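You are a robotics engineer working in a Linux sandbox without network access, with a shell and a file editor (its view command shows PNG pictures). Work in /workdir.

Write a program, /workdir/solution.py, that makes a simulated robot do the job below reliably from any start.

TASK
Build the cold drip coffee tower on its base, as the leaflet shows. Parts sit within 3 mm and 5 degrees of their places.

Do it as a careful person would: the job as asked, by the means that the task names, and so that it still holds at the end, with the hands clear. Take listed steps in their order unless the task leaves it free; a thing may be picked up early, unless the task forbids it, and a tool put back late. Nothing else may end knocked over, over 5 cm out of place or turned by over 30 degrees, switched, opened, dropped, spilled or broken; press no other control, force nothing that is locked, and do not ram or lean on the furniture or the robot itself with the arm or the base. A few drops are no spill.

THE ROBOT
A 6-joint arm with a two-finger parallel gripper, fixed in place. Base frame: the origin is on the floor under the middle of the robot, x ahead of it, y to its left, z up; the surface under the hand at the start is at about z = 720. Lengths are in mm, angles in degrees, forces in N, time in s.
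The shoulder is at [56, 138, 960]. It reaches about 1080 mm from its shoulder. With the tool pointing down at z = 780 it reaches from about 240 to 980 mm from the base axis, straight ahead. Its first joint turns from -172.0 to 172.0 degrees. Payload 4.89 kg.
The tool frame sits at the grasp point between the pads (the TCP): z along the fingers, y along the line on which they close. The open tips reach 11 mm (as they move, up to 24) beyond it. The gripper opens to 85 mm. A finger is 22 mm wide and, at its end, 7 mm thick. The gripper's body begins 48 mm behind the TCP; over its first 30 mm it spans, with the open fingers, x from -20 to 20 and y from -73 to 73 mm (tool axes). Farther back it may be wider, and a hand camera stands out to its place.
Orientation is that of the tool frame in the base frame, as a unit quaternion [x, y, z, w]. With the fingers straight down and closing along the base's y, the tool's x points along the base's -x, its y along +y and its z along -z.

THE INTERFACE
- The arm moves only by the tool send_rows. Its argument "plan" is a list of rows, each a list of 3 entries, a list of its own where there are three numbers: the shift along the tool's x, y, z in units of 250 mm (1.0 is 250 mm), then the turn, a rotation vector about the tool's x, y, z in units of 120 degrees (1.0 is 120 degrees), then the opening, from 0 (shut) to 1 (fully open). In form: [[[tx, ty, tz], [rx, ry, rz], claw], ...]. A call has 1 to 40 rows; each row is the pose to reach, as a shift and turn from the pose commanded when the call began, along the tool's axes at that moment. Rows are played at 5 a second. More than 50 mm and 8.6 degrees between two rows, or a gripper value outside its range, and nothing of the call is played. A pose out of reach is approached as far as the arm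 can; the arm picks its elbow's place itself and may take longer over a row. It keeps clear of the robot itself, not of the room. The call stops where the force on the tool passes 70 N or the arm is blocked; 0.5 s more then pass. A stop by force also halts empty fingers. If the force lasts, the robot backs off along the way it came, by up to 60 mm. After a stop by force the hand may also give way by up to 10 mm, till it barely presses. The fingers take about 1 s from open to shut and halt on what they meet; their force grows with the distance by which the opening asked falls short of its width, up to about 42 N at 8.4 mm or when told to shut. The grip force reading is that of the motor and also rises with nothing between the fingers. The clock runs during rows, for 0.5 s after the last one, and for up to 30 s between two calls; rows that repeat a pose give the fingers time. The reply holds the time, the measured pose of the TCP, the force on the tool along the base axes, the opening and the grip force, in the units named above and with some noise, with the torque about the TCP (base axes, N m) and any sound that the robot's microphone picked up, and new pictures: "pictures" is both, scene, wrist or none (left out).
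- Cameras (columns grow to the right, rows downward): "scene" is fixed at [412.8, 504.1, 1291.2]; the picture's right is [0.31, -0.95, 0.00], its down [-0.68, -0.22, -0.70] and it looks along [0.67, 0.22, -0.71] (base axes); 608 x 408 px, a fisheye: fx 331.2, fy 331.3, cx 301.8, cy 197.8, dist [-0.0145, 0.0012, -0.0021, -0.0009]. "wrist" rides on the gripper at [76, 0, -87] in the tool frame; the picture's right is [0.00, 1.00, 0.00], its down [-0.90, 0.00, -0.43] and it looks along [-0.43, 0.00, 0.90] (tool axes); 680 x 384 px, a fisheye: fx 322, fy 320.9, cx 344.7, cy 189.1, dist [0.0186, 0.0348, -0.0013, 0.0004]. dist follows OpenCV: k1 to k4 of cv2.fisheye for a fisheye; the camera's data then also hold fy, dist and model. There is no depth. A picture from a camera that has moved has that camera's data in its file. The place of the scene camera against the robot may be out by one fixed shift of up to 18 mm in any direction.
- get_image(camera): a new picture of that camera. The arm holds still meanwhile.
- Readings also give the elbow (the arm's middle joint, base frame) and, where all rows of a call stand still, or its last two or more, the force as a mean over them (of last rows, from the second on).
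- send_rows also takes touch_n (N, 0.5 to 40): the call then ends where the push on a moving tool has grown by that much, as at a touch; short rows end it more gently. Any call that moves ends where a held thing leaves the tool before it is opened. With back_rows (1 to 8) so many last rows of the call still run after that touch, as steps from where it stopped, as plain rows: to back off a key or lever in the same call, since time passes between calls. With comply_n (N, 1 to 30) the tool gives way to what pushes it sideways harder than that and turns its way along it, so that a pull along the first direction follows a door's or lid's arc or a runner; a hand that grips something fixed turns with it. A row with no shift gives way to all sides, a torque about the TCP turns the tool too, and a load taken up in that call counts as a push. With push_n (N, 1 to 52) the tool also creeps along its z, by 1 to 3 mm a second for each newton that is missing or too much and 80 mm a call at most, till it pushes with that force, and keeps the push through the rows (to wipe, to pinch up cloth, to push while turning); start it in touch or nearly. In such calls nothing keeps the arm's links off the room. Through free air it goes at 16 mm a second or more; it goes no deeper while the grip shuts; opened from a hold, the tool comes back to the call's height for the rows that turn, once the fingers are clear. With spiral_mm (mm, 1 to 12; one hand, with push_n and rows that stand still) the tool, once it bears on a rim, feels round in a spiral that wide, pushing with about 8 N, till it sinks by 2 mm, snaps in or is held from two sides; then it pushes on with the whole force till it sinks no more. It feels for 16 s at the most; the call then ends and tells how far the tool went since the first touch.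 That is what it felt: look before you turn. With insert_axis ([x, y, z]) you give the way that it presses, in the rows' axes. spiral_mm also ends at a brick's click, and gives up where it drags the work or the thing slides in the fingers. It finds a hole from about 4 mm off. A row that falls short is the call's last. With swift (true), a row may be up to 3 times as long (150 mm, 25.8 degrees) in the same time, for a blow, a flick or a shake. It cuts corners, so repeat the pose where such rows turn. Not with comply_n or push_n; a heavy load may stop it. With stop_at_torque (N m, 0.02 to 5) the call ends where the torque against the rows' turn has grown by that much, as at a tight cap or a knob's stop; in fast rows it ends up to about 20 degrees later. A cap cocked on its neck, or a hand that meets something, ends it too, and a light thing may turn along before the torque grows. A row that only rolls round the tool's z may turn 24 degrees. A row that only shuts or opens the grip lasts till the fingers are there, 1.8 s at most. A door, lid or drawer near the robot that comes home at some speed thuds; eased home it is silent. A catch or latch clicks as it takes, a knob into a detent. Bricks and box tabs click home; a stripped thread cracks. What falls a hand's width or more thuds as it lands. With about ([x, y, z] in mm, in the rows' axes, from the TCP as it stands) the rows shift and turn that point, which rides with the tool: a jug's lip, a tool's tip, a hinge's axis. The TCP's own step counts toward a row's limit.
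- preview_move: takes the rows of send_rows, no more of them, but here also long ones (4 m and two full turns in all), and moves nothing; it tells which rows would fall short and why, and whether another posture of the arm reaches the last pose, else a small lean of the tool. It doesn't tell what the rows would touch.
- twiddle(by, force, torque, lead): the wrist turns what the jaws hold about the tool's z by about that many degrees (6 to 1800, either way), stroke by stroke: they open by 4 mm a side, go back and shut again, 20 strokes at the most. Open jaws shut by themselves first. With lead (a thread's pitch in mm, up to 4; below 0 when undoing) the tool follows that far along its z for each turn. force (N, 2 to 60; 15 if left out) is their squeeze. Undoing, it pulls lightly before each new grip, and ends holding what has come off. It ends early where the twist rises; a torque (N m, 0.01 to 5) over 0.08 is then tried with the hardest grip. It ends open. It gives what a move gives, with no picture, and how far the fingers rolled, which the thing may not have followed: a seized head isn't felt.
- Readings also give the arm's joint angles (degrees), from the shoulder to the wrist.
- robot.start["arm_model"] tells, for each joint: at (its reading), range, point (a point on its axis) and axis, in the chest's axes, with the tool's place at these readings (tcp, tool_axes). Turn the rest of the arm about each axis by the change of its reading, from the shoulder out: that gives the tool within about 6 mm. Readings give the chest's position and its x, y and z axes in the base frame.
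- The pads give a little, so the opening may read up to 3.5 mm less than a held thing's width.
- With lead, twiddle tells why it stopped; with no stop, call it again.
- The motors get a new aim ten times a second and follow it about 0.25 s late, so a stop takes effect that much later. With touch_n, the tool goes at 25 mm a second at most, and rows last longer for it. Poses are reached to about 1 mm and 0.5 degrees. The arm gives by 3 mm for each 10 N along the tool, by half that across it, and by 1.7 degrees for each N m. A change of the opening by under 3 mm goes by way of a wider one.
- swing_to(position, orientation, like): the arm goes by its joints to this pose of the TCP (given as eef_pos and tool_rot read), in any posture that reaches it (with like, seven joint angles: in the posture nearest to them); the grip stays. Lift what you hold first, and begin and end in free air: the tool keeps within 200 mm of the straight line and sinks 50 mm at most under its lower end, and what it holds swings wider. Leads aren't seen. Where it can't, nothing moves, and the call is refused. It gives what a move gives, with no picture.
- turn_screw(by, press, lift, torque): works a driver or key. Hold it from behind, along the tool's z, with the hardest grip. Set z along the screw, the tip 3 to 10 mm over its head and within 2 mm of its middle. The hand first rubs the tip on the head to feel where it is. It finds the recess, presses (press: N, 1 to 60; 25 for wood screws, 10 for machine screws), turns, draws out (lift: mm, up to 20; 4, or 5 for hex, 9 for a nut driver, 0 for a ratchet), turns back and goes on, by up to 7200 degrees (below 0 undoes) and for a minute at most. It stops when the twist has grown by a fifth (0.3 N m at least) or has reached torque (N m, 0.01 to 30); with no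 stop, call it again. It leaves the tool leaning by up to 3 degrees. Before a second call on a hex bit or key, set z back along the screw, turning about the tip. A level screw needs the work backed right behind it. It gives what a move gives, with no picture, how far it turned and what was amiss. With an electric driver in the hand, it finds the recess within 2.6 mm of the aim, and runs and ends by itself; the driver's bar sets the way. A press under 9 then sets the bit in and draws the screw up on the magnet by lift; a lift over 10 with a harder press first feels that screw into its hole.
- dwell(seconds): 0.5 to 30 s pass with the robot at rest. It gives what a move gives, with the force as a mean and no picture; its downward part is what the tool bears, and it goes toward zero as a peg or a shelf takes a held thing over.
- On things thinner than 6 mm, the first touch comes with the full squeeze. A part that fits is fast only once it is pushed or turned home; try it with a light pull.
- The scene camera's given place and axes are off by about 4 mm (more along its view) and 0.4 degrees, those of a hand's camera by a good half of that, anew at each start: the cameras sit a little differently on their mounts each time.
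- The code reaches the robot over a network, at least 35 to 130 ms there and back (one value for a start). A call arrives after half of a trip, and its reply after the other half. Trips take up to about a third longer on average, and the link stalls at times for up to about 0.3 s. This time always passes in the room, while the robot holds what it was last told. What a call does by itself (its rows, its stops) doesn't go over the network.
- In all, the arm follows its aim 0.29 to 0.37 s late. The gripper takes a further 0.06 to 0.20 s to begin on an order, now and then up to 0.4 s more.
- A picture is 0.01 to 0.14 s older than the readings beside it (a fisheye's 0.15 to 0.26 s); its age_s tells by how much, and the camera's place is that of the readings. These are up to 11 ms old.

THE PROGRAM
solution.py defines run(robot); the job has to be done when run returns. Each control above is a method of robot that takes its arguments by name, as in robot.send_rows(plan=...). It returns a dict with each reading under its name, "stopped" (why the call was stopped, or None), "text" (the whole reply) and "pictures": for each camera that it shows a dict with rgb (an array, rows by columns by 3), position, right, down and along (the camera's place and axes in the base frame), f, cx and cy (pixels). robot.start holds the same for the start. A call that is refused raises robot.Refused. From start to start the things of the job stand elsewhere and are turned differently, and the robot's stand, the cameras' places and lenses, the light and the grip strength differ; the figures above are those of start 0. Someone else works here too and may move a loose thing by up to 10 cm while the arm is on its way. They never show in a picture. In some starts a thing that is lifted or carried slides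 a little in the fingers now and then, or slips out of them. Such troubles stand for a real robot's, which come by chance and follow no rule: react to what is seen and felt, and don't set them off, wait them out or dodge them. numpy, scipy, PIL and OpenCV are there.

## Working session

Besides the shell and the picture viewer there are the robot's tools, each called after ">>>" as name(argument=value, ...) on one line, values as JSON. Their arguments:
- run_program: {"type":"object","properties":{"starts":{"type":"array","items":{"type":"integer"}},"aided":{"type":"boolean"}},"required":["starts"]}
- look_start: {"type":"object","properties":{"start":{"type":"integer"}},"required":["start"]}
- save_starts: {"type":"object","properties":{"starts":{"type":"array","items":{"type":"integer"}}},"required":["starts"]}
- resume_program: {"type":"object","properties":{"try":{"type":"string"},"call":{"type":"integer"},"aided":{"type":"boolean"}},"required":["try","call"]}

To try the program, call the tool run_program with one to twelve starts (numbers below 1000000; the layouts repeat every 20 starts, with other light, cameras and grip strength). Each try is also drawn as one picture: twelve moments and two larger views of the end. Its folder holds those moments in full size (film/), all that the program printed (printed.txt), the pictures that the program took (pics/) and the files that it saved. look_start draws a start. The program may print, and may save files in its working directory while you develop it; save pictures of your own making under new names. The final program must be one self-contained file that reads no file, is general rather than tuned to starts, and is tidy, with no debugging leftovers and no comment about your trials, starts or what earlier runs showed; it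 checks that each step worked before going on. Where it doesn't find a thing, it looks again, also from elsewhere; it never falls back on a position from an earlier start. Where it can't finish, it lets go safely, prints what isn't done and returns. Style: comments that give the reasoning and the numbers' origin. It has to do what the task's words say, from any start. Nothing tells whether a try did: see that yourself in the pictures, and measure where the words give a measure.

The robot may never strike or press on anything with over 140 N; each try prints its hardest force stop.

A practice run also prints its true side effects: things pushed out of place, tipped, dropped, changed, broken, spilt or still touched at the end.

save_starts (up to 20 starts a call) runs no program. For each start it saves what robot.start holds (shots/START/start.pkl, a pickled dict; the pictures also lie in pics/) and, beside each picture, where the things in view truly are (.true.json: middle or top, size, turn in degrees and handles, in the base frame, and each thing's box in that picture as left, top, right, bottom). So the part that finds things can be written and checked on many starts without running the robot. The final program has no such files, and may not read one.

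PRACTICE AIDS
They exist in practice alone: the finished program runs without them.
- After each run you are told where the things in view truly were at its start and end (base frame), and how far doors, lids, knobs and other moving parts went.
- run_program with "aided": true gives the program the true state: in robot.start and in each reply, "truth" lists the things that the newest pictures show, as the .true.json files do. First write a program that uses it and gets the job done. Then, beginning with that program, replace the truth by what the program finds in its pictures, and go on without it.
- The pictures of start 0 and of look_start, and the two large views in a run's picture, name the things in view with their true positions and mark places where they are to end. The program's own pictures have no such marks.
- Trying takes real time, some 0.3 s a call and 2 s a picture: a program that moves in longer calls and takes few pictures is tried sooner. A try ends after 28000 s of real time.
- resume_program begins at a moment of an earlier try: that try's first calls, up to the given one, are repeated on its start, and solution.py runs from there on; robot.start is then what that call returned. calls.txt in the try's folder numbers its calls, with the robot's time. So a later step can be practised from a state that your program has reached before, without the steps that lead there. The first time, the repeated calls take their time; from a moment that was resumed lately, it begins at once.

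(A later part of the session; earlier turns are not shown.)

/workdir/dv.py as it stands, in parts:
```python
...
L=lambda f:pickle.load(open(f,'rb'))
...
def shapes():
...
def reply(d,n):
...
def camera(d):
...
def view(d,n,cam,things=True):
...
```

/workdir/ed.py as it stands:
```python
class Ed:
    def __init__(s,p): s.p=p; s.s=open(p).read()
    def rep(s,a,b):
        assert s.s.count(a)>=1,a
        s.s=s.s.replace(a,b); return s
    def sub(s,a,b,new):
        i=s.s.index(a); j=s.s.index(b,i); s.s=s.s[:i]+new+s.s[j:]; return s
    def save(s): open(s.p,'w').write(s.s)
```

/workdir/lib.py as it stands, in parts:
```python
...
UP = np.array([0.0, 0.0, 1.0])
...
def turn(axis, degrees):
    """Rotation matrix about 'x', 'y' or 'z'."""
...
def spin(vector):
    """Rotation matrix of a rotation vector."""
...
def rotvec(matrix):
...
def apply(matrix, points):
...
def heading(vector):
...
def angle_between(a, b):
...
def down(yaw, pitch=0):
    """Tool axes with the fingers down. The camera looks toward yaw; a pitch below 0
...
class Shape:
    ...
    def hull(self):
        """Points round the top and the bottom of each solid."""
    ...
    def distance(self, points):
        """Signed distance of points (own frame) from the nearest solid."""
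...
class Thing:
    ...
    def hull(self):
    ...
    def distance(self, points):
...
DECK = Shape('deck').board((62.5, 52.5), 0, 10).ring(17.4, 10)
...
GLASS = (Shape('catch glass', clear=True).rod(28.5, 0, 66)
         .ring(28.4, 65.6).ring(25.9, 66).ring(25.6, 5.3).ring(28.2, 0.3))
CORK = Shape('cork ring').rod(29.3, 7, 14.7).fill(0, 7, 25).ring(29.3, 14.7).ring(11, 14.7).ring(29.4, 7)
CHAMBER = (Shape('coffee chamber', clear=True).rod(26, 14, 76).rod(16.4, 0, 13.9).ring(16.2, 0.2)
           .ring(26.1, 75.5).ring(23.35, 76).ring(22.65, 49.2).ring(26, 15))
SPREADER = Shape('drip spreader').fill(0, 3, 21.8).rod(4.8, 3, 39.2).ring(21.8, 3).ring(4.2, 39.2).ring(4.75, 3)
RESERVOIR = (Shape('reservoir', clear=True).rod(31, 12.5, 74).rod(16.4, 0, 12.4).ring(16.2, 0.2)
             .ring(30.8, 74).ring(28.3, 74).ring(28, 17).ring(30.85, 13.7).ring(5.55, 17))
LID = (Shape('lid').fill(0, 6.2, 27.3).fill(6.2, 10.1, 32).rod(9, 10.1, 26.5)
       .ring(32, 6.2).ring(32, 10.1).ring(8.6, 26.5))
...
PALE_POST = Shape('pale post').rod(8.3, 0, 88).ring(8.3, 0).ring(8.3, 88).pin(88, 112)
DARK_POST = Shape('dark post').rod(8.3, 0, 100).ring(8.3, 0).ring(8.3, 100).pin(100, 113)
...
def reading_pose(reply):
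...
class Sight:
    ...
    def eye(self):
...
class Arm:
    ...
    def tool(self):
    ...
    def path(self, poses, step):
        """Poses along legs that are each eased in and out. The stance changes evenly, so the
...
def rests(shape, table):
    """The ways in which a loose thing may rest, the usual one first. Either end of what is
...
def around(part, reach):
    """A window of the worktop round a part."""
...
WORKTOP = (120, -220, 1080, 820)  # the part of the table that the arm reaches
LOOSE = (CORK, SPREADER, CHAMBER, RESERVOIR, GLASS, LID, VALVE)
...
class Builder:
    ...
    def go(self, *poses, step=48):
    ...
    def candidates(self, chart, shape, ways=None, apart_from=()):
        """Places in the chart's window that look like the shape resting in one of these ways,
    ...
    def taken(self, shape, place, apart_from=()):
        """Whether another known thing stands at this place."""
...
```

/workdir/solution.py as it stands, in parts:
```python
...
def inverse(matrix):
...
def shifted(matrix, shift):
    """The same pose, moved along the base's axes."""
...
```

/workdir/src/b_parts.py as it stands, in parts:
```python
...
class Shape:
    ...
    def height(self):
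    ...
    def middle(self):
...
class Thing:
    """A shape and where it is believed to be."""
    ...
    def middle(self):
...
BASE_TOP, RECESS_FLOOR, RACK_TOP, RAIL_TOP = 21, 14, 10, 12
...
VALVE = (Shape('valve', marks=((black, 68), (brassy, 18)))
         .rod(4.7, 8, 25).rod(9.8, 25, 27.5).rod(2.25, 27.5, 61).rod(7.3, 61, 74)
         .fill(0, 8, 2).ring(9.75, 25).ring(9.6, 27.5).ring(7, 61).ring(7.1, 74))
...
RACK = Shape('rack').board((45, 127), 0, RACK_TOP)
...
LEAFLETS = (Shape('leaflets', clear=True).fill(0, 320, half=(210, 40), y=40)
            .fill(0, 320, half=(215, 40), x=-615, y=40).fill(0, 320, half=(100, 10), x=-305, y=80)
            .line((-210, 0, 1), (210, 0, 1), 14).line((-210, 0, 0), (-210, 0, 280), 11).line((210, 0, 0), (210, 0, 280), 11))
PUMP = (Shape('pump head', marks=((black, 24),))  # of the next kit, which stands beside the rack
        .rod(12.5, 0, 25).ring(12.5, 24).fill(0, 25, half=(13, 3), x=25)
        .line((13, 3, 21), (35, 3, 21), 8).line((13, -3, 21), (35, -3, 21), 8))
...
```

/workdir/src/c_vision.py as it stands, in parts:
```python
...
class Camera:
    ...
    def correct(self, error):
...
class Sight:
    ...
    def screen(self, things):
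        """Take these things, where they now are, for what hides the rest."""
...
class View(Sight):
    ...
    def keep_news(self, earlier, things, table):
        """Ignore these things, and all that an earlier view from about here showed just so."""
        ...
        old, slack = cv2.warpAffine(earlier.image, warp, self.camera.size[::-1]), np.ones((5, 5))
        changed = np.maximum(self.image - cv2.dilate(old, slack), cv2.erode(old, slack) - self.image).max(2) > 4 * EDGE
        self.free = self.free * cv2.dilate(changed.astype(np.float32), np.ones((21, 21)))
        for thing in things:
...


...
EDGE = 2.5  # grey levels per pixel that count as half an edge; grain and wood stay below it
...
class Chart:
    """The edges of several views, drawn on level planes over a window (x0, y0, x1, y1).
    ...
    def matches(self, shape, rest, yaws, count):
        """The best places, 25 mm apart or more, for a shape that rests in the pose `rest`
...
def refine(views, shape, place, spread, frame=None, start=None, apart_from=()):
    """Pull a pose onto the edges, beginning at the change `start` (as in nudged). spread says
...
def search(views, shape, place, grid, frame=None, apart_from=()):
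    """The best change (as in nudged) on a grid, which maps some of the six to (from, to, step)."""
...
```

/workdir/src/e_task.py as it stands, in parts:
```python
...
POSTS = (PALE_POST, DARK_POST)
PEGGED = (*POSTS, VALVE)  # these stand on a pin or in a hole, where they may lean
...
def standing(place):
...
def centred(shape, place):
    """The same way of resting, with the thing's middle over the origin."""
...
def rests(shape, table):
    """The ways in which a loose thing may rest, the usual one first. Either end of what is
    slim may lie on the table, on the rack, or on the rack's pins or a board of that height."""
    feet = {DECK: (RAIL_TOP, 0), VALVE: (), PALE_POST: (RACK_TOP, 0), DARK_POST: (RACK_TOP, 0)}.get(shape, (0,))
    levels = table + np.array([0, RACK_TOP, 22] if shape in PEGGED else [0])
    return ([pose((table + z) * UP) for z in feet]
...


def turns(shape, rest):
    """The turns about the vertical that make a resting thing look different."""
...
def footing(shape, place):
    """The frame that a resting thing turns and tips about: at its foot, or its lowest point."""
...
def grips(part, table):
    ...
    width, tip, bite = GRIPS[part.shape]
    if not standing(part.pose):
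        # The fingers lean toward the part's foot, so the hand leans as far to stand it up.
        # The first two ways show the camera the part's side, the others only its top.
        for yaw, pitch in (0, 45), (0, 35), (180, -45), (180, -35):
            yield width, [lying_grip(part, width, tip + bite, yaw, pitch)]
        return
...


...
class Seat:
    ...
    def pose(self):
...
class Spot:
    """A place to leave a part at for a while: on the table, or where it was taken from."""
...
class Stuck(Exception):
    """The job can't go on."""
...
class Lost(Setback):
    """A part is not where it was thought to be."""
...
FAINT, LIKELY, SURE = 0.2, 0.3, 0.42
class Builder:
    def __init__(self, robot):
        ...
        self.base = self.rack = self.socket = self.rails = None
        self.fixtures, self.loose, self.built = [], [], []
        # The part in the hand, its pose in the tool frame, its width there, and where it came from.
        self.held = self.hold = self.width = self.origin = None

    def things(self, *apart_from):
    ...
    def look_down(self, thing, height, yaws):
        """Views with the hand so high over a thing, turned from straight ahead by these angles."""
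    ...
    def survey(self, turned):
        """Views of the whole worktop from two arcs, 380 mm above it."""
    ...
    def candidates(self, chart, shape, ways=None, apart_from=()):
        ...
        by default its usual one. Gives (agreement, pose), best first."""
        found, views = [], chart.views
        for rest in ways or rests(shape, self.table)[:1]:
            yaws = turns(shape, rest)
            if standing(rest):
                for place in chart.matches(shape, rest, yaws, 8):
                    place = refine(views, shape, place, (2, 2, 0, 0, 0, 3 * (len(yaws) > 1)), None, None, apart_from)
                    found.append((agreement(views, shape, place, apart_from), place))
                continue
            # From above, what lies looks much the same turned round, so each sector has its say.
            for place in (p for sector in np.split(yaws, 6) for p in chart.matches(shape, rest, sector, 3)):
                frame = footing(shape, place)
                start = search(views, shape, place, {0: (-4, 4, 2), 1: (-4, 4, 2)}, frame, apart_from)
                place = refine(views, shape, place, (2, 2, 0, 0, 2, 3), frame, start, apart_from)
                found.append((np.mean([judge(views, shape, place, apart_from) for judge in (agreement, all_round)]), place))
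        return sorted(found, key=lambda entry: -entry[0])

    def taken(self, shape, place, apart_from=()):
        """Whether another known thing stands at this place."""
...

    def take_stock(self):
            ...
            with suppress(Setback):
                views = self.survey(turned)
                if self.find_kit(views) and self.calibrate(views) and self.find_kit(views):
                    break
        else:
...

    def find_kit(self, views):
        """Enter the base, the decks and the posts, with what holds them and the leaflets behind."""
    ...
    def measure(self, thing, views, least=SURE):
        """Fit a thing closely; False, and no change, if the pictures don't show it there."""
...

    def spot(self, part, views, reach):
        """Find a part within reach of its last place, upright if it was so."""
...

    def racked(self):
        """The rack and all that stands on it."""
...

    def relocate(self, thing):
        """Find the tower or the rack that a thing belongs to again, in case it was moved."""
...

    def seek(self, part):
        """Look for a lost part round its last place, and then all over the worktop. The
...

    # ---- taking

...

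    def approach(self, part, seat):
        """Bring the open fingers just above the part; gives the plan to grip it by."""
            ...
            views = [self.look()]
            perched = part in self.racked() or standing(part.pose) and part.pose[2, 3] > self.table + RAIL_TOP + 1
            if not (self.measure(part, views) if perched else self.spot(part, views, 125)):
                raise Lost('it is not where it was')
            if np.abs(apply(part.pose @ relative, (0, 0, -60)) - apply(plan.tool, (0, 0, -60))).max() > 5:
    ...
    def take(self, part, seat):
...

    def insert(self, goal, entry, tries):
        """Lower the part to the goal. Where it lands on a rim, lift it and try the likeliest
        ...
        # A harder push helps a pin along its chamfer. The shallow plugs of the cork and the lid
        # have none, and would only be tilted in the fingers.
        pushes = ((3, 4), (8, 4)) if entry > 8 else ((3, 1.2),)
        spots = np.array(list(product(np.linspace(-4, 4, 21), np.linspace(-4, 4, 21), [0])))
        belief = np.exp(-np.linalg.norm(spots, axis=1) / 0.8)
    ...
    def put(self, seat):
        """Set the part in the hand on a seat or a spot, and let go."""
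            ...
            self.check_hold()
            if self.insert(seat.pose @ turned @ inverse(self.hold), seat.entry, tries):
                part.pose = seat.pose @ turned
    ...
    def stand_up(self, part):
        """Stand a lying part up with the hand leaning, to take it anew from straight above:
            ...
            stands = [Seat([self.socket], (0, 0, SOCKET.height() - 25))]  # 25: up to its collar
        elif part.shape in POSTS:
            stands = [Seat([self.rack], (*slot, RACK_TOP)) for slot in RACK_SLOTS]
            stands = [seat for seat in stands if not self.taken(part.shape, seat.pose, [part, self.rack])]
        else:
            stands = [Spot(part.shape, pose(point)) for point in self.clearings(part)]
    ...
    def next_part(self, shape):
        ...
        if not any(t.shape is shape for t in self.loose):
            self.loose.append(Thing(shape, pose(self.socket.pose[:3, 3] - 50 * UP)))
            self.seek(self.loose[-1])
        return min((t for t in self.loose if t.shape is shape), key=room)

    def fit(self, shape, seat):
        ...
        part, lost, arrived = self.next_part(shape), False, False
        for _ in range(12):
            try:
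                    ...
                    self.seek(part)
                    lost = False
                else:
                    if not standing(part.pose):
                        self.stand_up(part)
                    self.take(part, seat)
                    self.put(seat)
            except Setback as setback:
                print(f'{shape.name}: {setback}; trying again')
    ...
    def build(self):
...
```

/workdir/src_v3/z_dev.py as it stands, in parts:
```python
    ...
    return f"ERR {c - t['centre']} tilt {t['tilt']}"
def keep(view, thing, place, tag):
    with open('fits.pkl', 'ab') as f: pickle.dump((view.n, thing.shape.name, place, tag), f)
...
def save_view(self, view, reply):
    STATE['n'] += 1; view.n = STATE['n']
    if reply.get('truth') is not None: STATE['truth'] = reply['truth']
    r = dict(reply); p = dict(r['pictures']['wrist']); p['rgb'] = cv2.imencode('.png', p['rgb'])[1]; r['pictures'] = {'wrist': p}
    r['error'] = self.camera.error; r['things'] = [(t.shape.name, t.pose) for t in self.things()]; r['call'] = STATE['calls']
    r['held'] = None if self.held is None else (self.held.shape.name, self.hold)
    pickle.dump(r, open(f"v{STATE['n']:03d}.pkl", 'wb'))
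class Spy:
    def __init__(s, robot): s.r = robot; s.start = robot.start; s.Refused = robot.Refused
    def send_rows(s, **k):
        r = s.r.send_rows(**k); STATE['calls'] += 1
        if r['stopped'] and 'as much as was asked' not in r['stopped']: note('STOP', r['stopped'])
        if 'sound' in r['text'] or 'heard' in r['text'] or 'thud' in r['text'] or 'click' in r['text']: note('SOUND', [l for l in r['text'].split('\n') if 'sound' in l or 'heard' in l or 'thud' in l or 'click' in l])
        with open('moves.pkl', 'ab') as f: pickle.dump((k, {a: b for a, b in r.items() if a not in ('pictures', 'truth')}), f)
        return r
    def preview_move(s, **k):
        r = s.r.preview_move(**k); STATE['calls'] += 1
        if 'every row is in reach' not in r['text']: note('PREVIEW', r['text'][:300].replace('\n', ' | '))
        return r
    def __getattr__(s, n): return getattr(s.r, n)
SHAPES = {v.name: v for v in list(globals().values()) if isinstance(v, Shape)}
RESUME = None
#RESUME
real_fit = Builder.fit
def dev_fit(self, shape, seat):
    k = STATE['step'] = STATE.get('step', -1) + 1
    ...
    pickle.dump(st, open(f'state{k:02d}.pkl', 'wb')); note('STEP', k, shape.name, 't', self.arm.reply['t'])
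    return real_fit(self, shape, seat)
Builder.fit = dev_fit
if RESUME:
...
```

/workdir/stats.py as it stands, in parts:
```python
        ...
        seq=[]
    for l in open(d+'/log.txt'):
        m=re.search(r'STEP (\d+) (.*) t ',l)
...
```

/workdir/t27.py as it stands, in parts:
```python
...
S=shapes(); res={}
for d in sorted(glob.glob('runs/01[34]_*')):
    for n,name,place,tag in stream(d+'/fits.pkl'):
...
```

View /workdir/v/a.png

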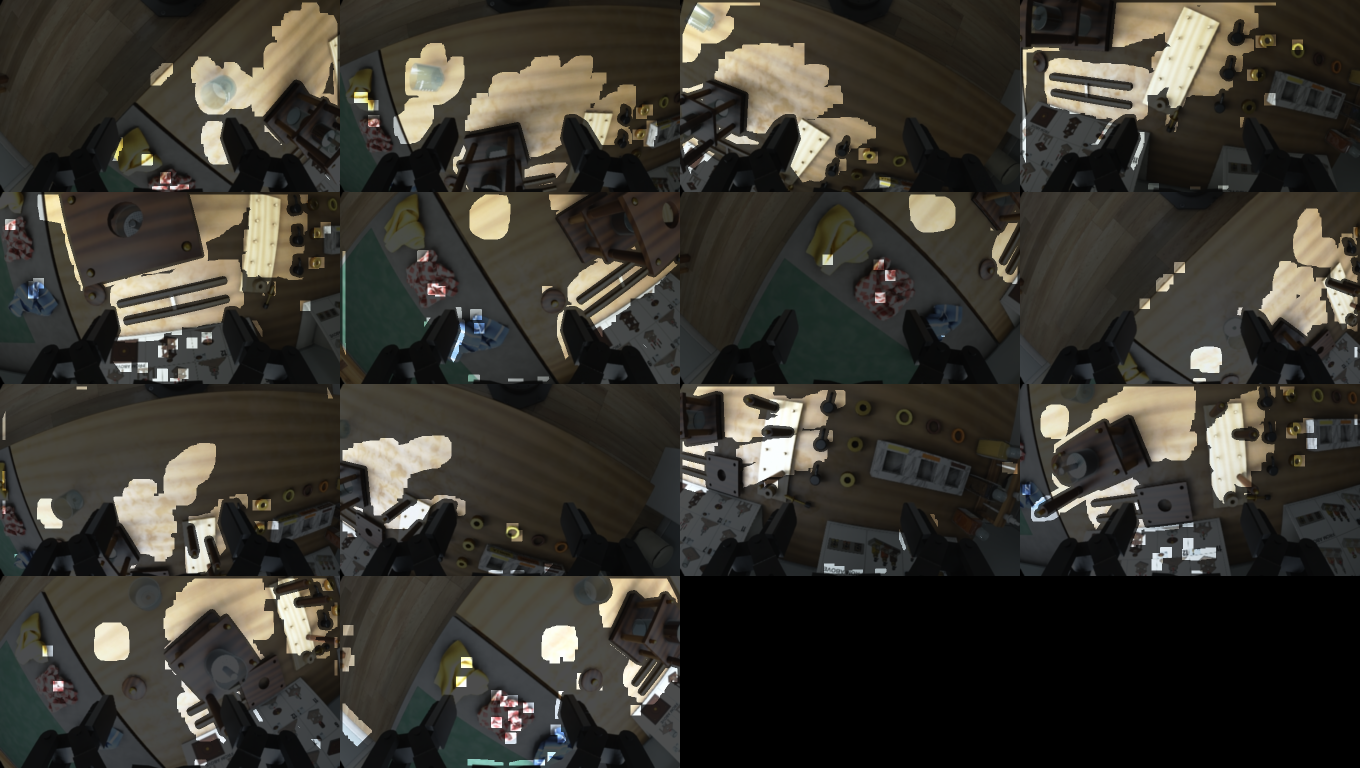

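```bash
cd /workdir && python3 - <<'E'
from ed import Ed
e=Ed('src/c_vision.py')
e.rep("""        changed = np.maximum(self.image - cv2.dilate(old, slack), cv2.erode(old, slack) - self.image).max(2) > 4 * EDGE
""","""        old *= np.median((self.image + 1) / (old + 1), (0, 1))  # the exposure follows the scene
        changed = np.maximum(self.image - cv2.dilate(old, slack), cv2.erode(old, slack) - self.image).max(2) > 6 * EDGE
""")
e.save()
E
./build.sh; cat > t30.py <<'E'
from t28 import *
import re
for d in sorted(glob.glob('runs/01[34]_*'))[int(sys.argv[1])::2]:
    log=open(d+'/log.txt').read()
    m=re.search(r'v(\d+)\] found valve (\S+) \[(.*?)\]',log); out=d[-7:]
    if m:
        n=int(m[1]); V=load(d,[n])[0:0]; cam=camera(d); cam.correct(reply(d,n+1)['error']); b=builder(d,n+1,''); 
        b.fixtures=[t for t in b.fixtures if t.shape not in LOOSE and t.shape is not PUMP]
        V=[view(d,k,cam) for k in list(range(1,8))+[14,15,16]]
        for v in V: v.screen([t for t in b.fixtures if not t.shape.clear])
        f=[(s,p) for s,p in b.candidates(Chart(V,WORKTOP,2,90),VALVE) if not b.taken(VALVE,p)]
        out+=f' old {m[2]} [{m[3]}] new '+' '.join('%.2f %s'%(s,p[:2,3].round()) for s,p in f[:2])
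    for m in list(re.finditer(r'v(\d+)\] spot valve (\S+) \[(.*?)\]',log))[:2]:
        n=int(m[1]); V=load(d,[n]); b=builder(d,n,''); part=[t for t in V[0].th if t.shape is VALVE]
        if not part: continue
        b.fixtures=V[0].th; b.rack=V[0].th[1]; b.rails=V[0].th[2]; t=time.time()
        f=[(s,p) for s,p in b.candidates(Chart(V,around(part[0],25),1,90),VALVE,rests(VALVE,b.table),part) if not b.taken(VALVE,p,part)]
        out+=f'\n     spot old {m[2]} [{m[3]}] new '+' '.join('%.2f %s'%(s,p[:3,3].round()) for s,p in f[:2])+' t%d'%(time.time()-t)
    print(out,flush=True)
E
timeout 570 python3 t30.py 0 > o0.txt & timeout 570 python3 t30.py 1 > o1.txt; wait; cat o0.txt o1.txt
```

```text
start60 old 0.51 [391.7 449.2] new 0.41 [392. 450.] 0.09 [349. 621.]
     spot old 0.67 [391.6 449.7 730.5] new 0.56 [392. 449. 731.] 0.42 [381. 456. 740.] t22
start62 old 0.46 [492.8 685.7] new 0.34 [493. 686.] 0.33 [493. 686.]
     spot old 0.62 [492.8 685.3 731.3] new 0.55 [493. 685. 731.] 0.55 [493. 685. 731.] t26
     spot old 0.61 [198.2 432.3 731. ] new 0.55 [198. 432. 731.] 0.55 [198. 432. 731.] t27
start64 old 0.54 [296.3 314.8] new 0.39 [297. 315.] 0.16 [291. 313.]
     spot old 0.65 [296.5 314.9 730.8] new 0.56 [296. 316. 731.] 0.48 [301. 305. 740.] t28
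start66 old 0.51 [606.2 442.4] new 0.37 [607. 443.] 0.04 [209. 746.]
     spot old 0.60 [607.1 443.3 728.9] new 0.49 [607. 444. 731.] 0.48 [607. 443. 729.] t21
     spot old 0.58 [606.9 443.9 729.2] new 0.50 [607. 444. 731.] 0.48 [607. 444. 729.] t21
start68
     spot old 0.43 [218.8 442.2 731.3] new 0.35 [218. 443. 731.] 0.27 [223. 439. 742.] t29
start70 old 0.35 [496.2 647.7] new 0.17 [446. 629.] 0.15 [497. 648.]
     spot old 0.54 [496.4 646.4 725.1] new 0.44 [497. 647. 725.] 0.39 [499. 648. 731.] t31
     spot old 0.55 [496.6 646.2 725.5] new 0.47 [497. 646. 725.] 0.41 [499. 647. 730.] t29
start72 old 0.52 [657.8 311.9] new 0.39 [658. 312.] 0.14 [649. 306.]
     spot old 0.49 [657.2 312.5 728.3] new 0.38 [658. 313. 731.] 0.30 [655. 317. 756.] t17
     spot old 0.48 [657.5 312.2 730.2] new 0.39 [658. 313. 730.] 0.31 [653. 317. 718.] t10
start74 old 0.49 [426.2 577.1] new 0.39 [426. 577.] 0.09 [477. 660.]
start61 old 0.46 [541.3 547.6] new 0.35 [542. 548.] 0.33 [541. 547.]
     spot old 0.64 [541.7 547.7 731.2] new 0.58 [542. 547. 731.] 0.49 [540. 546. 731.] t26
     spot old 0.66 [359.  203.1 730.8] new 0.59 [359. 204. 731.] 0.42 [364. 193. 740.] t19
start63 old 0.48 [605.  487.4] new 0.39 [605. 487.] 0.09 [378. 455.]
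     spot old 0.53 [659.7 501.2 731.3] new 0.15 [601. 583. 753.] 0.13 [600. 578. 759.] t20
     spot old 0.56 [660.1 501.5 731.4] new 0.45 [660. 501. 731.] 0.40 [660. 502. 740.] t28
start65 old 0.46 [462.9 280. ] new 0.24 [519. 459.] 0.11 [429. 499.]
start67 old 0.50 [173.4 397.3] new 0.38 [173. 397.] 0.08 [117. 320.]
     spot old 0.66 [173.1 397.2 731.4] new 0.57 [173. 397. 731.] 0.42 [172. 404. 741.] t31
     spot old 0.54 [ 46.  335.3 729.5] new 0.50 [ 46. 335. 731.] 0.47 [ 46. 335. 730.] t29
start69
     spot old 0.63 [289.5 507.  725. ] new 0.53 [289. 507. 725.] 0.38 [286. 507. 739.] t30
start71 old 0.35 [539.8 674.9] new 0.09 [403. 714.] 0.06 [402. 702.]
start73 old 0.46 [418.2 545.7] new 0.08 [158. 409.] 0.07 [415. 551.]
     spot old 0.56 [418.5 545.5 731.3] new 0.46 [419. 545. 731.] 0.34 [419. 546. 740.] t35
     spot old 0.54 [246.  185.6 730.6] new 0.44 [246. 186. 731.] 0.30 [246. 188. 741.] t28
start75 old 0.50 [660.6 606.7] new 0.35 [660. 606.] 0.18 [655. 603.]
```

```bash
cd /workdir && python3 - <<'E'
from ed import Ed
e=Ed('src/e_task.py')
e.sub("        found, views = [], chart.views\n","    def taken(",'''        found, views = [], chart.views
        for rest in ways or rests(shape, self.table)[:1]:
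            yaws, lies = turns(shape, rest), not standing(rest)
            # Without colours to go by, what lies looks much the same turned round, and much like
            # any straight edge: each sector of turns has its say, and all four sides must show.
            plain = lies and not shape.marks
            for sector in np.split(yaws, 6 if plain else 1):
                for place in chart.matches(shape, rest, sector, 3 if plain else 8):
                    frame, spread = footing(shape, place), (2, 2, 0, 0, 2 * lies, 3 * (len(yaws) > 1))
                    start = search(views, shape, place, {0: (-4, 4, 2), 1: (-4, 4, 2)}, frame, apart_from) if plain else None
                    place = refine(views, shape, place, spread, frame, start, apart_from)
                    scores = [judge(views, shape, place, apart_from) for judge in (agreement, all_round)[:1 + plain]]
                    found.append((np.mean(scores), place))
        return sorted(found, key=lambda entry: -entry[0])

''')
e.rep('''Either end of what is
    slim may lie on the table, on the rack, or on the rack's pins or a board of that height."""''','''Either end of the valve or
    a post may lie on the rack, and a post may reach up to the rack's pins or the base too."""''')
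e.rep("levels = table + np.array([0, RACK_TOP, 22] if shape in PEGGED else [0])","levels = table + np.array([0] + [RACK_TOP] * (shape in PEGGED) + [BASE_TOP] * (shape in POSTS))")
e.sub("    def spot(self","    def racked",'''    def spot(self, part, views, reach, ways):
        """Find a part within reach of its last place, resting in one of these ways."""
        for score, place in self.candidates(Chart(views, around(part, reach), 1, 90), part.shape, ways, [part]):
            if not self.taken(part.shape, place, [part]):
                note('spot', part.shape.name, score, place[:3, 3], 'tilt', angle_between(place[:3, 2], UP), true_of(self, part, place))  # DEV
                keep(views[-1], part, place, 'spot')  # DEV
                if score > LIKELY + 0.05:
                    part.pose = place
                    return True
                break
        return False

''')
e.sub("    def seek(self","    # ---- taking",'''    def guesses(self, shape):
        """Where a lost part may be: back where it came from, or else where the worktop shows
        something new that looks like it."""
        yield self.origin
        known = [t for t in self.things() if t.shape not in (RACK, LEAFLETS)]  # it may lie on or before these
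        for turned in (0, -12, 12):
            views = self.survey(turned)
            for view, earlier in zip(views, self.first_views):
                view.keep_news(earlier, known, self.table)
            found = self.candidates(Chart(views, WORKTOP, 2.5, 90), shape, rests(shape, self.table))
            note('guesses', [(round(float(s), 2), apply(p, shape.middle()).round().tolist()) for s, p in found if not self.taken(shape, p)][:4])  # DEV
            yield from islice((place for score, place in found if score > FAINT and not self.taken(shape, place)), 4)

    def seek(self, part):
        """Find a lost part, by a close look from two sides at each likely place."""
        if part in self.racked() and self.measure(part, self.relocate(part)):
            return
        self.loose.remove(part)
        try:
            tried = []
            for part.pose in self.guesses(part.shape):
                if all(np.linalg.norm(part.middle() - middle) > 30 for middle in tried):
                    tried.append(part.middle())
                    if self.spot(part, self.look_down(part, 170, (-60, 60)), 80, rests(part.shape, self.table)):
                        return
        finally:
            self.loose.append(part)
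        raise Stuck(f'the {part.shape.name} is nowhere to be seen')

''')
e.sub("            perched = part in self.racked()","                raise Lost('it is not where it was')",'''            if not self.find_again(part, views):
''')
e.rep('''    def approach(self, part, seat):''','''    def find_again(self, part, views):
        """Whether a part is still there, or as near as someone may have moved it."""
        if part in self.racked() or standing(part.pose) and part.pose[2, 3] > self.table + RAIL_TOP + 1:
            return self.measure(part, views)
        if part.shape is VALVE:  # the survey does not tell which of its ends lies on the rack
            return self.spot(part, views, 125, rests(VALVE, self.table))
        return self.spot(part, views, 125 if standing(part.pose) else 20, [centred(part.shape, part.pose)])

    def approach(self, part, seat):''')
e.rep("        self.fixtures, self.loose, self.built = [], [], []\n","        self.fixtures, self.loose, self.built, self.first_views = [], [], [], []\n")
e.rep("""                views = self.survey(turned)
                if self.find_kit(views) and""","""                views = self.survey(turned)
                self.first_views = self.first_views or views[:]
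                if self.find_kit(views) and""")
e.rep("""            self.loose.append(Thing(shape, pose(self.socket.pose[:3, 3] - 50 * UP)))
            self.seek(self.loose[-1])
        return min(""","""            self.loose.append(Thing(shape, pose(self.socket.pose[:3, 3] - 50 * UP)))
            self.seek(self.loose[-1])
        return min(""")
e.save()
E
grep -n "def centred" -A4 src/e_task.py; cat runs/014_start68/log.txt | awk '/STEP 15/{f=1} f' | cut -c1-150 | head -12
```

```text
19:def centred(shape, place):
20-    """The same way of resting, with the thing's middle over the origin."""
21-    return shifted(place, -apply(place, shape.middle()) * (1, 1, 0))
22-
23-
[434 v108] STEP 15 valve t 870.50
[446 v112] spot valve 0.43 [219.3 442.  730.5] tilt 91.71 
[446 v112] take valve [219.3 442.  730.5] yaw,pitch [154.9   0. ] open 85 room 7.12
[449 v113] spot valve 0.43 [218.8 442.2 731.3] tilt 93.37 
[451 v114]  fit valve 1 0.57 moved [ 1.  -0.2  0.1] [ 0.1 -0.  -0.8] 
[451 v114]  fit valve 2 0.53 moved [-0.1 -0.1  0. ] [ 0.  -0.   0.1] 
[454 v114] grip 72.90 30.50 miss [-0.4  0.5 -1. ] F [0.2, -1.0, 6.1]
[455 v114] put 40.27 [109.9  -0. ]
[458 v115]   follow valve k0.19 m0.51 [ 1.4 -0.4  0.3 -0.  -0.7  0. ] kept [-0.4 -0.2 -0.2  0.   0.1 -0. ]
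[458 v115] hold 0.51 [ 1.4 -0.4  0.3 -0.  -0.7  0. ] w 72.90 
[460 v115] down 3 [0. 0.] short 1.97 at [-0.2 -0.1] F [-0.4, 0.2, 0.0] True
[461 v115] down 8 [0. 0.] short 1.97 at [-0.2 -0. ] F [0.9, 0.8, 0.1] True
```

```bash
cd /workdir && python3 - <<'E'
from ed import Ed
e=Ed('src/e_task.py')
e.sub("    def guesses(self","    # ---- taking",'''    def guesses(self, part):
        """Places where a lost part may be: round its last one, and then wherever the worktop
        shows something like it that was not there at first."""
        shape, known = part.shape, [t for t in self.things() if t.shape not in (RACK, LEAFLETS)]
        for turned in (None, 0, -12, 12):
            if turned is None:
                chart = Chart(self.look_down(part, 260, (-70, 70)), around(part, 200), 1.5, 90)
            else:
                chart = Chart(self.survey(turned), WORKTOP, 2.5, 90)
                for view, earlier in zip(chart.views, self.first_views):
                    view.keep_news(earlier, known, self.table)
            found = self.candidates(chart, shape, rests(shape, self.table))
            note('guesses', turned, [(round(float(s), 2), apply(p, shape.middle()).round().tolist()) for s, p in found if not self.taken(shape, p)][:3], truth_now(part))  # DEV
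            least = LIKELY if turned is None else FAINT
            yield from islice((place for score, place in found if score > least and not self.taken(shape, place)), 4)

    def seek(self, part):
        """Find a lost part, by a close look from two sides at each likely place."""
        if part in self.racked() and self.measure(part, self.relocate(part)):
            return
        ways, tried = rests(part.shape, self.table), []
        part.pose = shifted(ways[0], part.middle() * (1, 1, 0))
        self.loose.remove(part)
        try:
            for place in self.guesses(part):
                part.pose = place
                if all(np.linalg.norm(part.middle() - middle) > 30 for middle in tried):
                    tried.append(part.middle())
                    if self.spot(part, self.look_down(part, 170, (-60, 60)), 40, ways):
                        return
        finally:
            self.loose.append(part)
        raise Stuck(f'the {part.shape.name} is nowhere to be seen')

''')
e.sub("        if part.shape is VALVE:  # the survey","    def approach",'''        if standing(part.pose) or part.shape is VALVE:
            ways = [rest for rest in rests(part.shape, self.table) if standing(rest) == standing(part.pose)]
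            return self.spot(part, views, 125, ways)
        return self.spot(part, views, 20, [centred(part.shape, part.pose)])  # two views have told how it lies

''')
e.rep("""                    frame, spread = footing(shape, place), (2, 2, 0, 0, 2 * lies, 3 * (len(yaws) > 1))
""","""                    frame = footing(shape, place)
""")
e.rep("""            plain = lies and not shape.marks
""","""            plain = lies and not shape.marks
            spread = (2, 2, 2 * (plain and shape in POSTS and len(views) > 1), 0, 2 * lies, 3 * (len(yaws) > 1))
""")
e.rep("""    if part.shape is VALVE:
        ways += [(9.4""","""    if part.shape in POSTS:
        ways = [(width, along, 0, 0) for along in (50, 75, 25, 12)]
    if part.shape is VALVE:
        ways += [(9.4""")
e.rep("""                    if not standing(part.pose):
                        self.stand_up(part)
                    self.take(part, seat)
                    self.put(seat)
""","""                    self.take(part, seat)
                    self.put(seat)
""")
e.rep("""                    lost = False
                else:
""","""                    lost = False
                elif not standing(part.pose):
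                    self.stand_up(part)
                else:
""")
e.rep("for _ in range(12):","for _ in range(20):")
e.rep("    def insert(self, goal, entry, tries):","    def insert(self, goal, seat, tries):")
e.rep("""        # have none, and would only be tilted in the fingers.
        pushes = ((3, 4), (8, 4)) if entry > 8 else ((3, 1.2),)
""","""        # have none, and would only be tilted in the fingers; the hard table is met slowly too.
        entry = seat.entry
        pushes = ((3, 4), (8, 4)) if seat.supports and entry > 8 else ((3, 1.2),)
""")
e.rep("inverse(self.hold), seat.entry, tries)","inverse(self.hold), seat, tries)")
e.save()

e=Ed('src/z_dev.py')
e.rep("def keep(","""def truth_now(thing):
    key = {'base': 'tower base', 'deck': 'holed deck', 'reservoir': 'water reservoir', 'valve': 'drip valve', 'lid': 'walnut lid'}.get(thing.shape.name, thing.shape.name)
    b = STATE['builder']; others = [t.middle() for t in b.things(thing) if t.shape is thing.shape]
    return 'TRUE ' + ' '.join(f"{t['centre']} tilt {t['tilt']} yaw {t['yaw']}" for t in STATE['seen'] if t['name'] == key and all(np.linalg.norm(o - t['centre']) > 8 for o in others))[:110]
def keep(""")
e.rep("    if reply.get('truth') is not None: STATE['truth'] = reply['truth']\n","""    if reply.get('truth') is not None:
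        STATE['truth'] = reply['truth']; STATE['builder'] = self
        STATE['seen'] = reply['truth'] + [t for t in STATE.get('seen', []) if all(t['name'] != u['name'] or np.linalg.norm(np.subtract(t['centre'], u['centre'])) > 3 for u in reply['truth'])]
""")
e.rep("""    def send_rows(s, **k):
""","""    def send_rows(s, **k):
        b = STATE.get('builder'); drop = STATE.get('drop')
        if drop is not None and b.held is not None and len(k['plan']) > 2 and 'touch_n' not in k:
            if drop < len(k['plan']):
                rows = k['plan'][:drop + 2]
                for row in rows[drop:]: row[2] = min((b.width + 14) / 85, 1)
                s.r.send_rows(plan=rows); STATE['calls'] += 2; STATE['drop'] = None; STATE['seen'] = []
                r = s.r.send_rows(plan=[[[0, 0, 0], [0, 0, 0], rows[-1][2]]] * 2)
                note('INJECT', b.held.shape.name, np.array(r['eef_pos']), r['width']); r['stopped'] = 'test drop'
                return r
            STATE['drop'] -= len(k['plan'])
""")
e.rep("    return real_fit(self, shape, seat)\n","""    if INJECT:
        rng = np.random.default_rng(int(abs(self.base.pose[0, 3]) * 1000) + k)
        STATE['drop'] = None if rng.random() > INJECT.get(shape.name, 0) else int(rng.integers(0, 5) if rng.random() < 0.55 else rng.integers(5, 22))
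        if STATE.get('broken'):
            if STATE['drop'] is None: STATE['drop'] = int(rng.integers(0, 5))
            seat = Spot(shape, self.next_part(shape).pose)
            if not standing(seat.pose): return self.base
        try:
            if STATE.get('broken'): return dev_lone(self, shape, seat)
            return real_fit(self, shape, seat)
        except Stuck as e:
            note('FAILED', e, truth_now(STATE['part'])); STATE['broken'] = True; STATE['drop'] = None
            self.withdraw(); part = STATE['part']; self.loose.remove(part); self.fixtures.append(part)
            return part
    return real_fit(self, shape, seat)
def dev_lone(self, shape, seat):
    part = real_fit(self, shape, seat); self.built.remove(part); self.fixtures.append(part); return part
real_next = Builder.next_part
def dev_next(self, shape):
    STATE['part'] = real_next(self, shape); return STATE['part']
Builder.next_part = dev_next
""")
e.rep("RESUME = None\n","RESUME = None\nINJECT = None\n#INJECT\n")
e.save()
E
cat > inject.sh <<'E'
#!/bin/sh
./build.sh; sed -i "s/^#INJECT/INJECT = $1/" solution.py; python3 -m py_compile solution.py
E
chmod +x inject.sh; ./inject.sh "{'pale post':.4,'dark post':.5,'catch glass':.7,'cork ring':.5,'deck':.5,'coffee chamber':.8,'drip spreader':.7,'reservoir':.8,'valve':.6,'lid':.7}"; grep -n "^INJECT" solution.py; cat fake.py | head -50
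```

```text
1678:INJECT = None
1679:INJECT = {'pale post':.4,'dark post':.5,'catch glass':.7,'cork ring':.5,'deck':.5,'coffee chamber':.8,'drip spreader':.7,'reservoir':.8,'valve':.6,'lid':.7}
# smoke test of planning code with saved survey pictures (runs/006_*, 007_*) or a saved state00.pkl
from lib import *
from dv import *
import lib,os
d=sys.argv[1]
st=L(f'shots/{int(d.split("start")[1])%20}/start.pkl')
class R:
    start=st
    def __init__(s): s.p=reading_pose(st); s.n=0; s.w=85
    def preview_move(s,plan): assert len(plan)<=40; return dict(text='every row is in reach')
    def send_rows(s,plan,**k):
        prev=np.eye(4); assert len(plan)<=40
        for t,r,c in plan:
            m=pose(np.array(t)*250,spin(np.array(r)*120)); dd=inverse(prev)@m; prev=m
            assert np.linalg.norm(dd[:3,3])<50 and np.linalg.norm(rotvec(dd))<8.6,(dd,)
        s.p=s.p@m; s.n+=len(plan)+2.5; s.w=c*85 if c>0 else s.gw
        return dict(stopped=None,eef_pos=s.p[:3,3],tool_rot=Rotation.from_matrix(s.p[:3,:3]).as_quat(),width=s.w)
r=R(); b=Builder(r); S=shapes()
b.look=lambda:None
if os.path.exists(d+'/state00.pkl'):
    s=L(d+'/state00.pkl')
    for n in ('fixtures','loose','built'): setattr(b,n,[Thing(S[a],p) for a,p in s[n]])
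    b.base,b.socket,b.rack,b.rails=b.built[0],*b.fixtures[:3]
else:
    rs=[L(f'{d}/s{i}.pkl') for i in range(6)]; V=[View(b.camera,x) for x in rs]
    b.survey=lambda t:V if t==0 else []
    b.calibrate=lambda v:None; lib.LIKELY=0.2
    def sp():
        b.look_down(b.rack.pose[:3,3]+175*UP,(100,0,-100))
        for t in [t for t in b.loose if t.shape is DARK_POST][::2]: t.shape=PALE_POST
        return []
    b.sort_posts=sp; b.measure=lambda *a,**k:True
    b.take_stock()
    pickle.dump({n:[(t.shape.name,t.pose) for t in getattr(b,n)] for n in ('fixtures','loose','built')},open(d+'/state00.pkl','wb'))
b.seated=lambda *a:True; b.spot=lambda *a,**k:True; b.measure=lambda *a,**k:True; b.check_hold=lambda:None; b.take_stock=lambda:None
def ins(goal,entry,tries): b.go(shifted(goal,(entry+5)*UP)); b.go(goal); return True
b.insert=ins
ap=b.approach; out=[]
def c(part,seat):
    o=ap(part,seat); r.gw=o.width-1.5; yaw=heading(o.tool[:3,1])-90
    pitch=round(rotvec(down(yaw).T@o.tool[:3,:3])[1])
    if pitch or o.room<5 or part.shape is VALVE: out.append(f'{part.shape.name} p{pitch} gap{o.room:.0f} w{o.width:.0f}')
    return o
b.approach=c
t0=time.time()
try: b.build()
except Stuck as e: out.append('FAIL '+str(e))
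print(d[5:],f'cpu {time.time()-t0:.0f} sim {r.n/5:.0f}',out)
```

```bash
cd /workdir && cat > fake2.py <<'E'
# offline: plan the recovery of randomly lying parts in saved states
from lib import *
from dv import *
import lib,os
class R:
    def __init__(s,st): s.start=st; s.p=reading_pose(st); s.n=0; s.w=85
    def preview_move(s,plan): assert len(plan)<=40; return dict(text='every row is in reach')
    def send_rows(s,plan,**k):
        prev=np.eye(4); assert len(plan)<=40
        for t,r,c in plan:
            m=pose(np.array(t)*250,spin(np.array(r)*120)); dd=inverse(prev)@m; prev=m
            assert np.linalg.norm(dd[:3,3])<50 and np.linalg.norm(rotvec(dd))<8.6,(dd,)
        s.p=s.p@m; s.n+=len(plan)+2.5; s.w=c*85 if c>0 else s.gw
        return dict(stopped=None,eef_pos=s.p[:3,3],tool_rot=Rotation.from_matrix(s.p[:3,:3]).as_quat(),width=s.w)
S=shapes(); ORDER=[GLASS,CORK]+4*[PALE_POST]+[DECK,CHAMBER,SPREADER]+4*[DARK_POST]+[DECK,RESERVOIR,VALVE,LID]
def make(d,k):
    st=L(f'shots/{int(d.split("start")[1])%20}/start.pkl'); r=R(st); b=Builder(r); s=L(f'{d}/state{k:02d}.pkl')
    for n in ('fixtures','loose','built'): setattr(b,n,[Thing(S[a],p) for a,p in s[n]])
    b.base,b.socket,b.rack,b.rails=b.built[0],*b.fixtures[:3]; b.table=s['table']
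    b.look=lambda:None; b.spot=lambda *a,**k:True; b.measure=lambda *a,**k:True; b.check_hold=lambda:None
    def ins(goal,seat,tries): b.go(shifted(goal,(seat.entry+5)*UP)); b.go(goal); return True
    b.insert=ins; ap=b.approach; b.out=[]
    def c(part,seat):
        o=ap(part,seat); r.gw=o.width-1.5; yaw=heading(o.tool[:3,1])-90
        b.out.append(f'p{round(rotvec(down(yaw).T@o.tool[:3,:3])[1])} gap{o.room:.0f}'); return o
    b.approach=c
    return b
if __name__=='__main__':
  rng=np.random.default_rng(int(sys.argv[1])); dirs=sorted(glob.glob('runs/01[34]_*')); steps=eval(sys.argv[3])
  for i in range(int(sys.argv[2])):
    d=dirs[rng.integers(len(dirs))]; k=int(rng.choice(steps))
    if not os.path.exists(f'{d}/state{k:02d}.pkl'): continue
    b=make(d,k); part=b.next_part(ORDER[k]); home=part.pose[:3,3]*(1,1,0)
    ways=[w for w in rests(part.shape,b.table) if not standing(w)]
    for _ in range(500):
        p=pose(home+np.r_[rng.normal(0,55,2),0],turn('z',rng.uniform(0,360)))@ways[rng.integers(len(ways))]
        H=np.vstack([apply(p,part.shape.hull()*(1,1,0)+z*UP) for z in np.arange(14,part.shape.height()-12,6)]) if part.shape in POSTS else apply(p,part.shape.hull())
        gap=min(t.distance(H).min() for t in b.things(part))
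        low=apply(p,part.shape.hull())[:,2].min()-b.table
        if gap>-0.5 and (low<1 and abs(p[2,2]-ways[0][2,2])<1e-3 or gap<1.5 or part.shape not in POSTS): break
    part.pose=p; t0=time.time(); res='ok'
    try: b.stand_up(part)
    except Stuck as e: res='FAIL '+str(e)
    print(d[-7:],k,part.shape.name,'low %.0f tilt %.0f gap %.0f'%(low,angle_between(p[:3,2],UP),gap),b.out,res,'t%.0f'%(time.time()-t0),flush=True)
E
timeout 500 python3 fake2.py 1 20 "[2,3,4,5,9,10,11,12]" > o0.txt & timeout 500 python3 fake2.py 2 16 "[0,7,8,14]" > o1.txt; wait; cat o0.txt o1.txt
```

```text
start67 9 dark post low 10 tilt 96 gap 0 ['p20 gap6', 'p35 gap15'] ok t2
start68 11 dark post low 10 tilt 96 gap 0 ['p35 gap4', 'p45 gap26'] ok t1
start72 12 dark post low 10 tilt 96 gap 0 ['p0 gap16', 'p35 gap21'] ok t1
start63 11 dark post low 0 tilt 90 gap 5 ['p0 gap10', 'p45 gap28'] ok t1
start71 4 pale post low 10 tilt 90 gap 0 ['p0 gap1', 'p45 gap18'] ok t3
start64 11 dark post low 21 tilt 90 gap 1 ['p45 gap7'] ok t1
start62 2 pale post low 0 tilt 83 gap -0 ['p-35 gap2', 'p45 gap20'] ok t3
start66 10 dark post low 10 tilt 90 gap -0 ['p0 gap7', 'p45 gap31'] ok t1
start65 12 dark post low 10 tilt 90 gap 0 ['p-20 gap5', 'p45 gap31'] ok t1
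start62 5 pale post low 21 tilt 90 gap -0 ['p35 gap4', 'p35 gap16'] ok t3
start64 5 pale post low 0 tilt 83 gap -0 ['p0 gap9', 'p45 gap21'] ok t1
start70 9 dark post low 10 tilt 90 gap 1 ['p-20 gap7', 'p45 gap13'] ok t2
start67 10 dark post low 10 tilt 90 gap 0 ['p0 gap2', 'p45 gap25'] ok t4
start64 10 dark post low -0 tilt 78 gap 1 ['p0 gap9', 'p45 gap21'] ok t2
start71 12 dark post low -0 tilt 90 gap 31 ['p0 gap27', 'p45 gap31'] ok t1
start75 5 pale post low 10 tilt 83 gap 0 ['p-35 gap1', 'p45 gap22'] ok t3
start72 4 pale post low 10 tilt 83 gap 0 ['p45 gap5'] ok t1
start73 3 pale post low 10 tilt 90 gap 0 ['p-20 gap4', 'p45 gap14'] ok t5
start67 10 dark post low 10 tilt 90 gap -0 ['p0 gap2', 'p35 gap18'] ok t6
start63 11 dark post low 10 tilt 96 gap 1 ['p-35 gap3', 'p45 gap23'] ok t3
start73 7 coffee chamber low 0 tilt 90 gap 50 ['p0 gap28', 'p35 gap17'] ok t1
start69 14 reservoir low 0 tilt 90 gap 68 ['p0 gap14', 'p45 gap49'] ok t1
start62 7 coffee chamber low 0 tilt 90 gap 127 ['p0 gap56', 'p45 gap46'] ok t0
start75 7 coffee chamber low -0 tilt 90 gap 84 ['p45 gap46'] ok t0
start68 8 drip spreader low -0 tilt 115 gap 30 ['p-20 gap4'] FAIL the hand has no room to take it there t1
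start69 8 drip spreader low -0 tilt 115 gap 51 ['p0 gap34', 'p-45 gap11'] ok t2
start72 8 drip spreader low -0 tilt 115 gap 23 [] FAIL the hand has no room to take it there t5
start68 8 drip spreader low -0 tilt 115 gap 80 ['p-20 gap41', 'p-35 gap2'] ok t3
start67 7 coffee chamber low -0 tilt 90 gap 45 ['p0 gap33', 'p45 gap19'] ok t1
start72 8 drip spreader low -0 tilt 115 gap 48 ['p0 gap26'] FAIL the hand has no room to take it there t1
start66 0 catch glass low 0 tilt 90 gap 8 ['p-20 gap2', 'p45 gap43'] ok t1
start67 14 reservoir low 0 tilt 90 gap 90 ['p0 gap30', 'p45 gap41'] ok t1
start60 8 drip spreader low -0 tilt 115 gap 6 ['p-35 gap1', 'p-45 gap11'] ok t3
start73 7 coffee chamber low -0 tilt 90 gap 51 ['p35 gap12'] ok t1
start72 8 drip spreader low -0 tilt 115 gap 34 ['p0 gap24', 'p-35 gap2'] ok t7
start72 7 coffee chamber low 0 tilt 56 gap 64 ['p45 gap68'] ok t1
```

```bash
cd /workdir && python3 - <<'E'
from ed import Ed
e=Ed('src/e_task.py')
e.rep("""        # The first two ways show the camera the part's side, the others only its top.
        for yaw, pitch in (0, 45), (0, 35), (180, -45), (180, -35):""","""        # A yaw of 0 shows the camera the part's side, the other one only its top.
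        for yaw, pitch in (0, 45), (0, 35), (0, 62), (180, -45), (180, -35):""")
e.save()
E
./inject.sh "{'pale post':.4,'dark post':.5,'catch glass':.7,'cork ring':.5,'deck':.5,'coffee chamber':.8,'drip spreader':.7,'reservoir':.8,'valve':.6,'lid':.7}"
```

```text
(no output)
```

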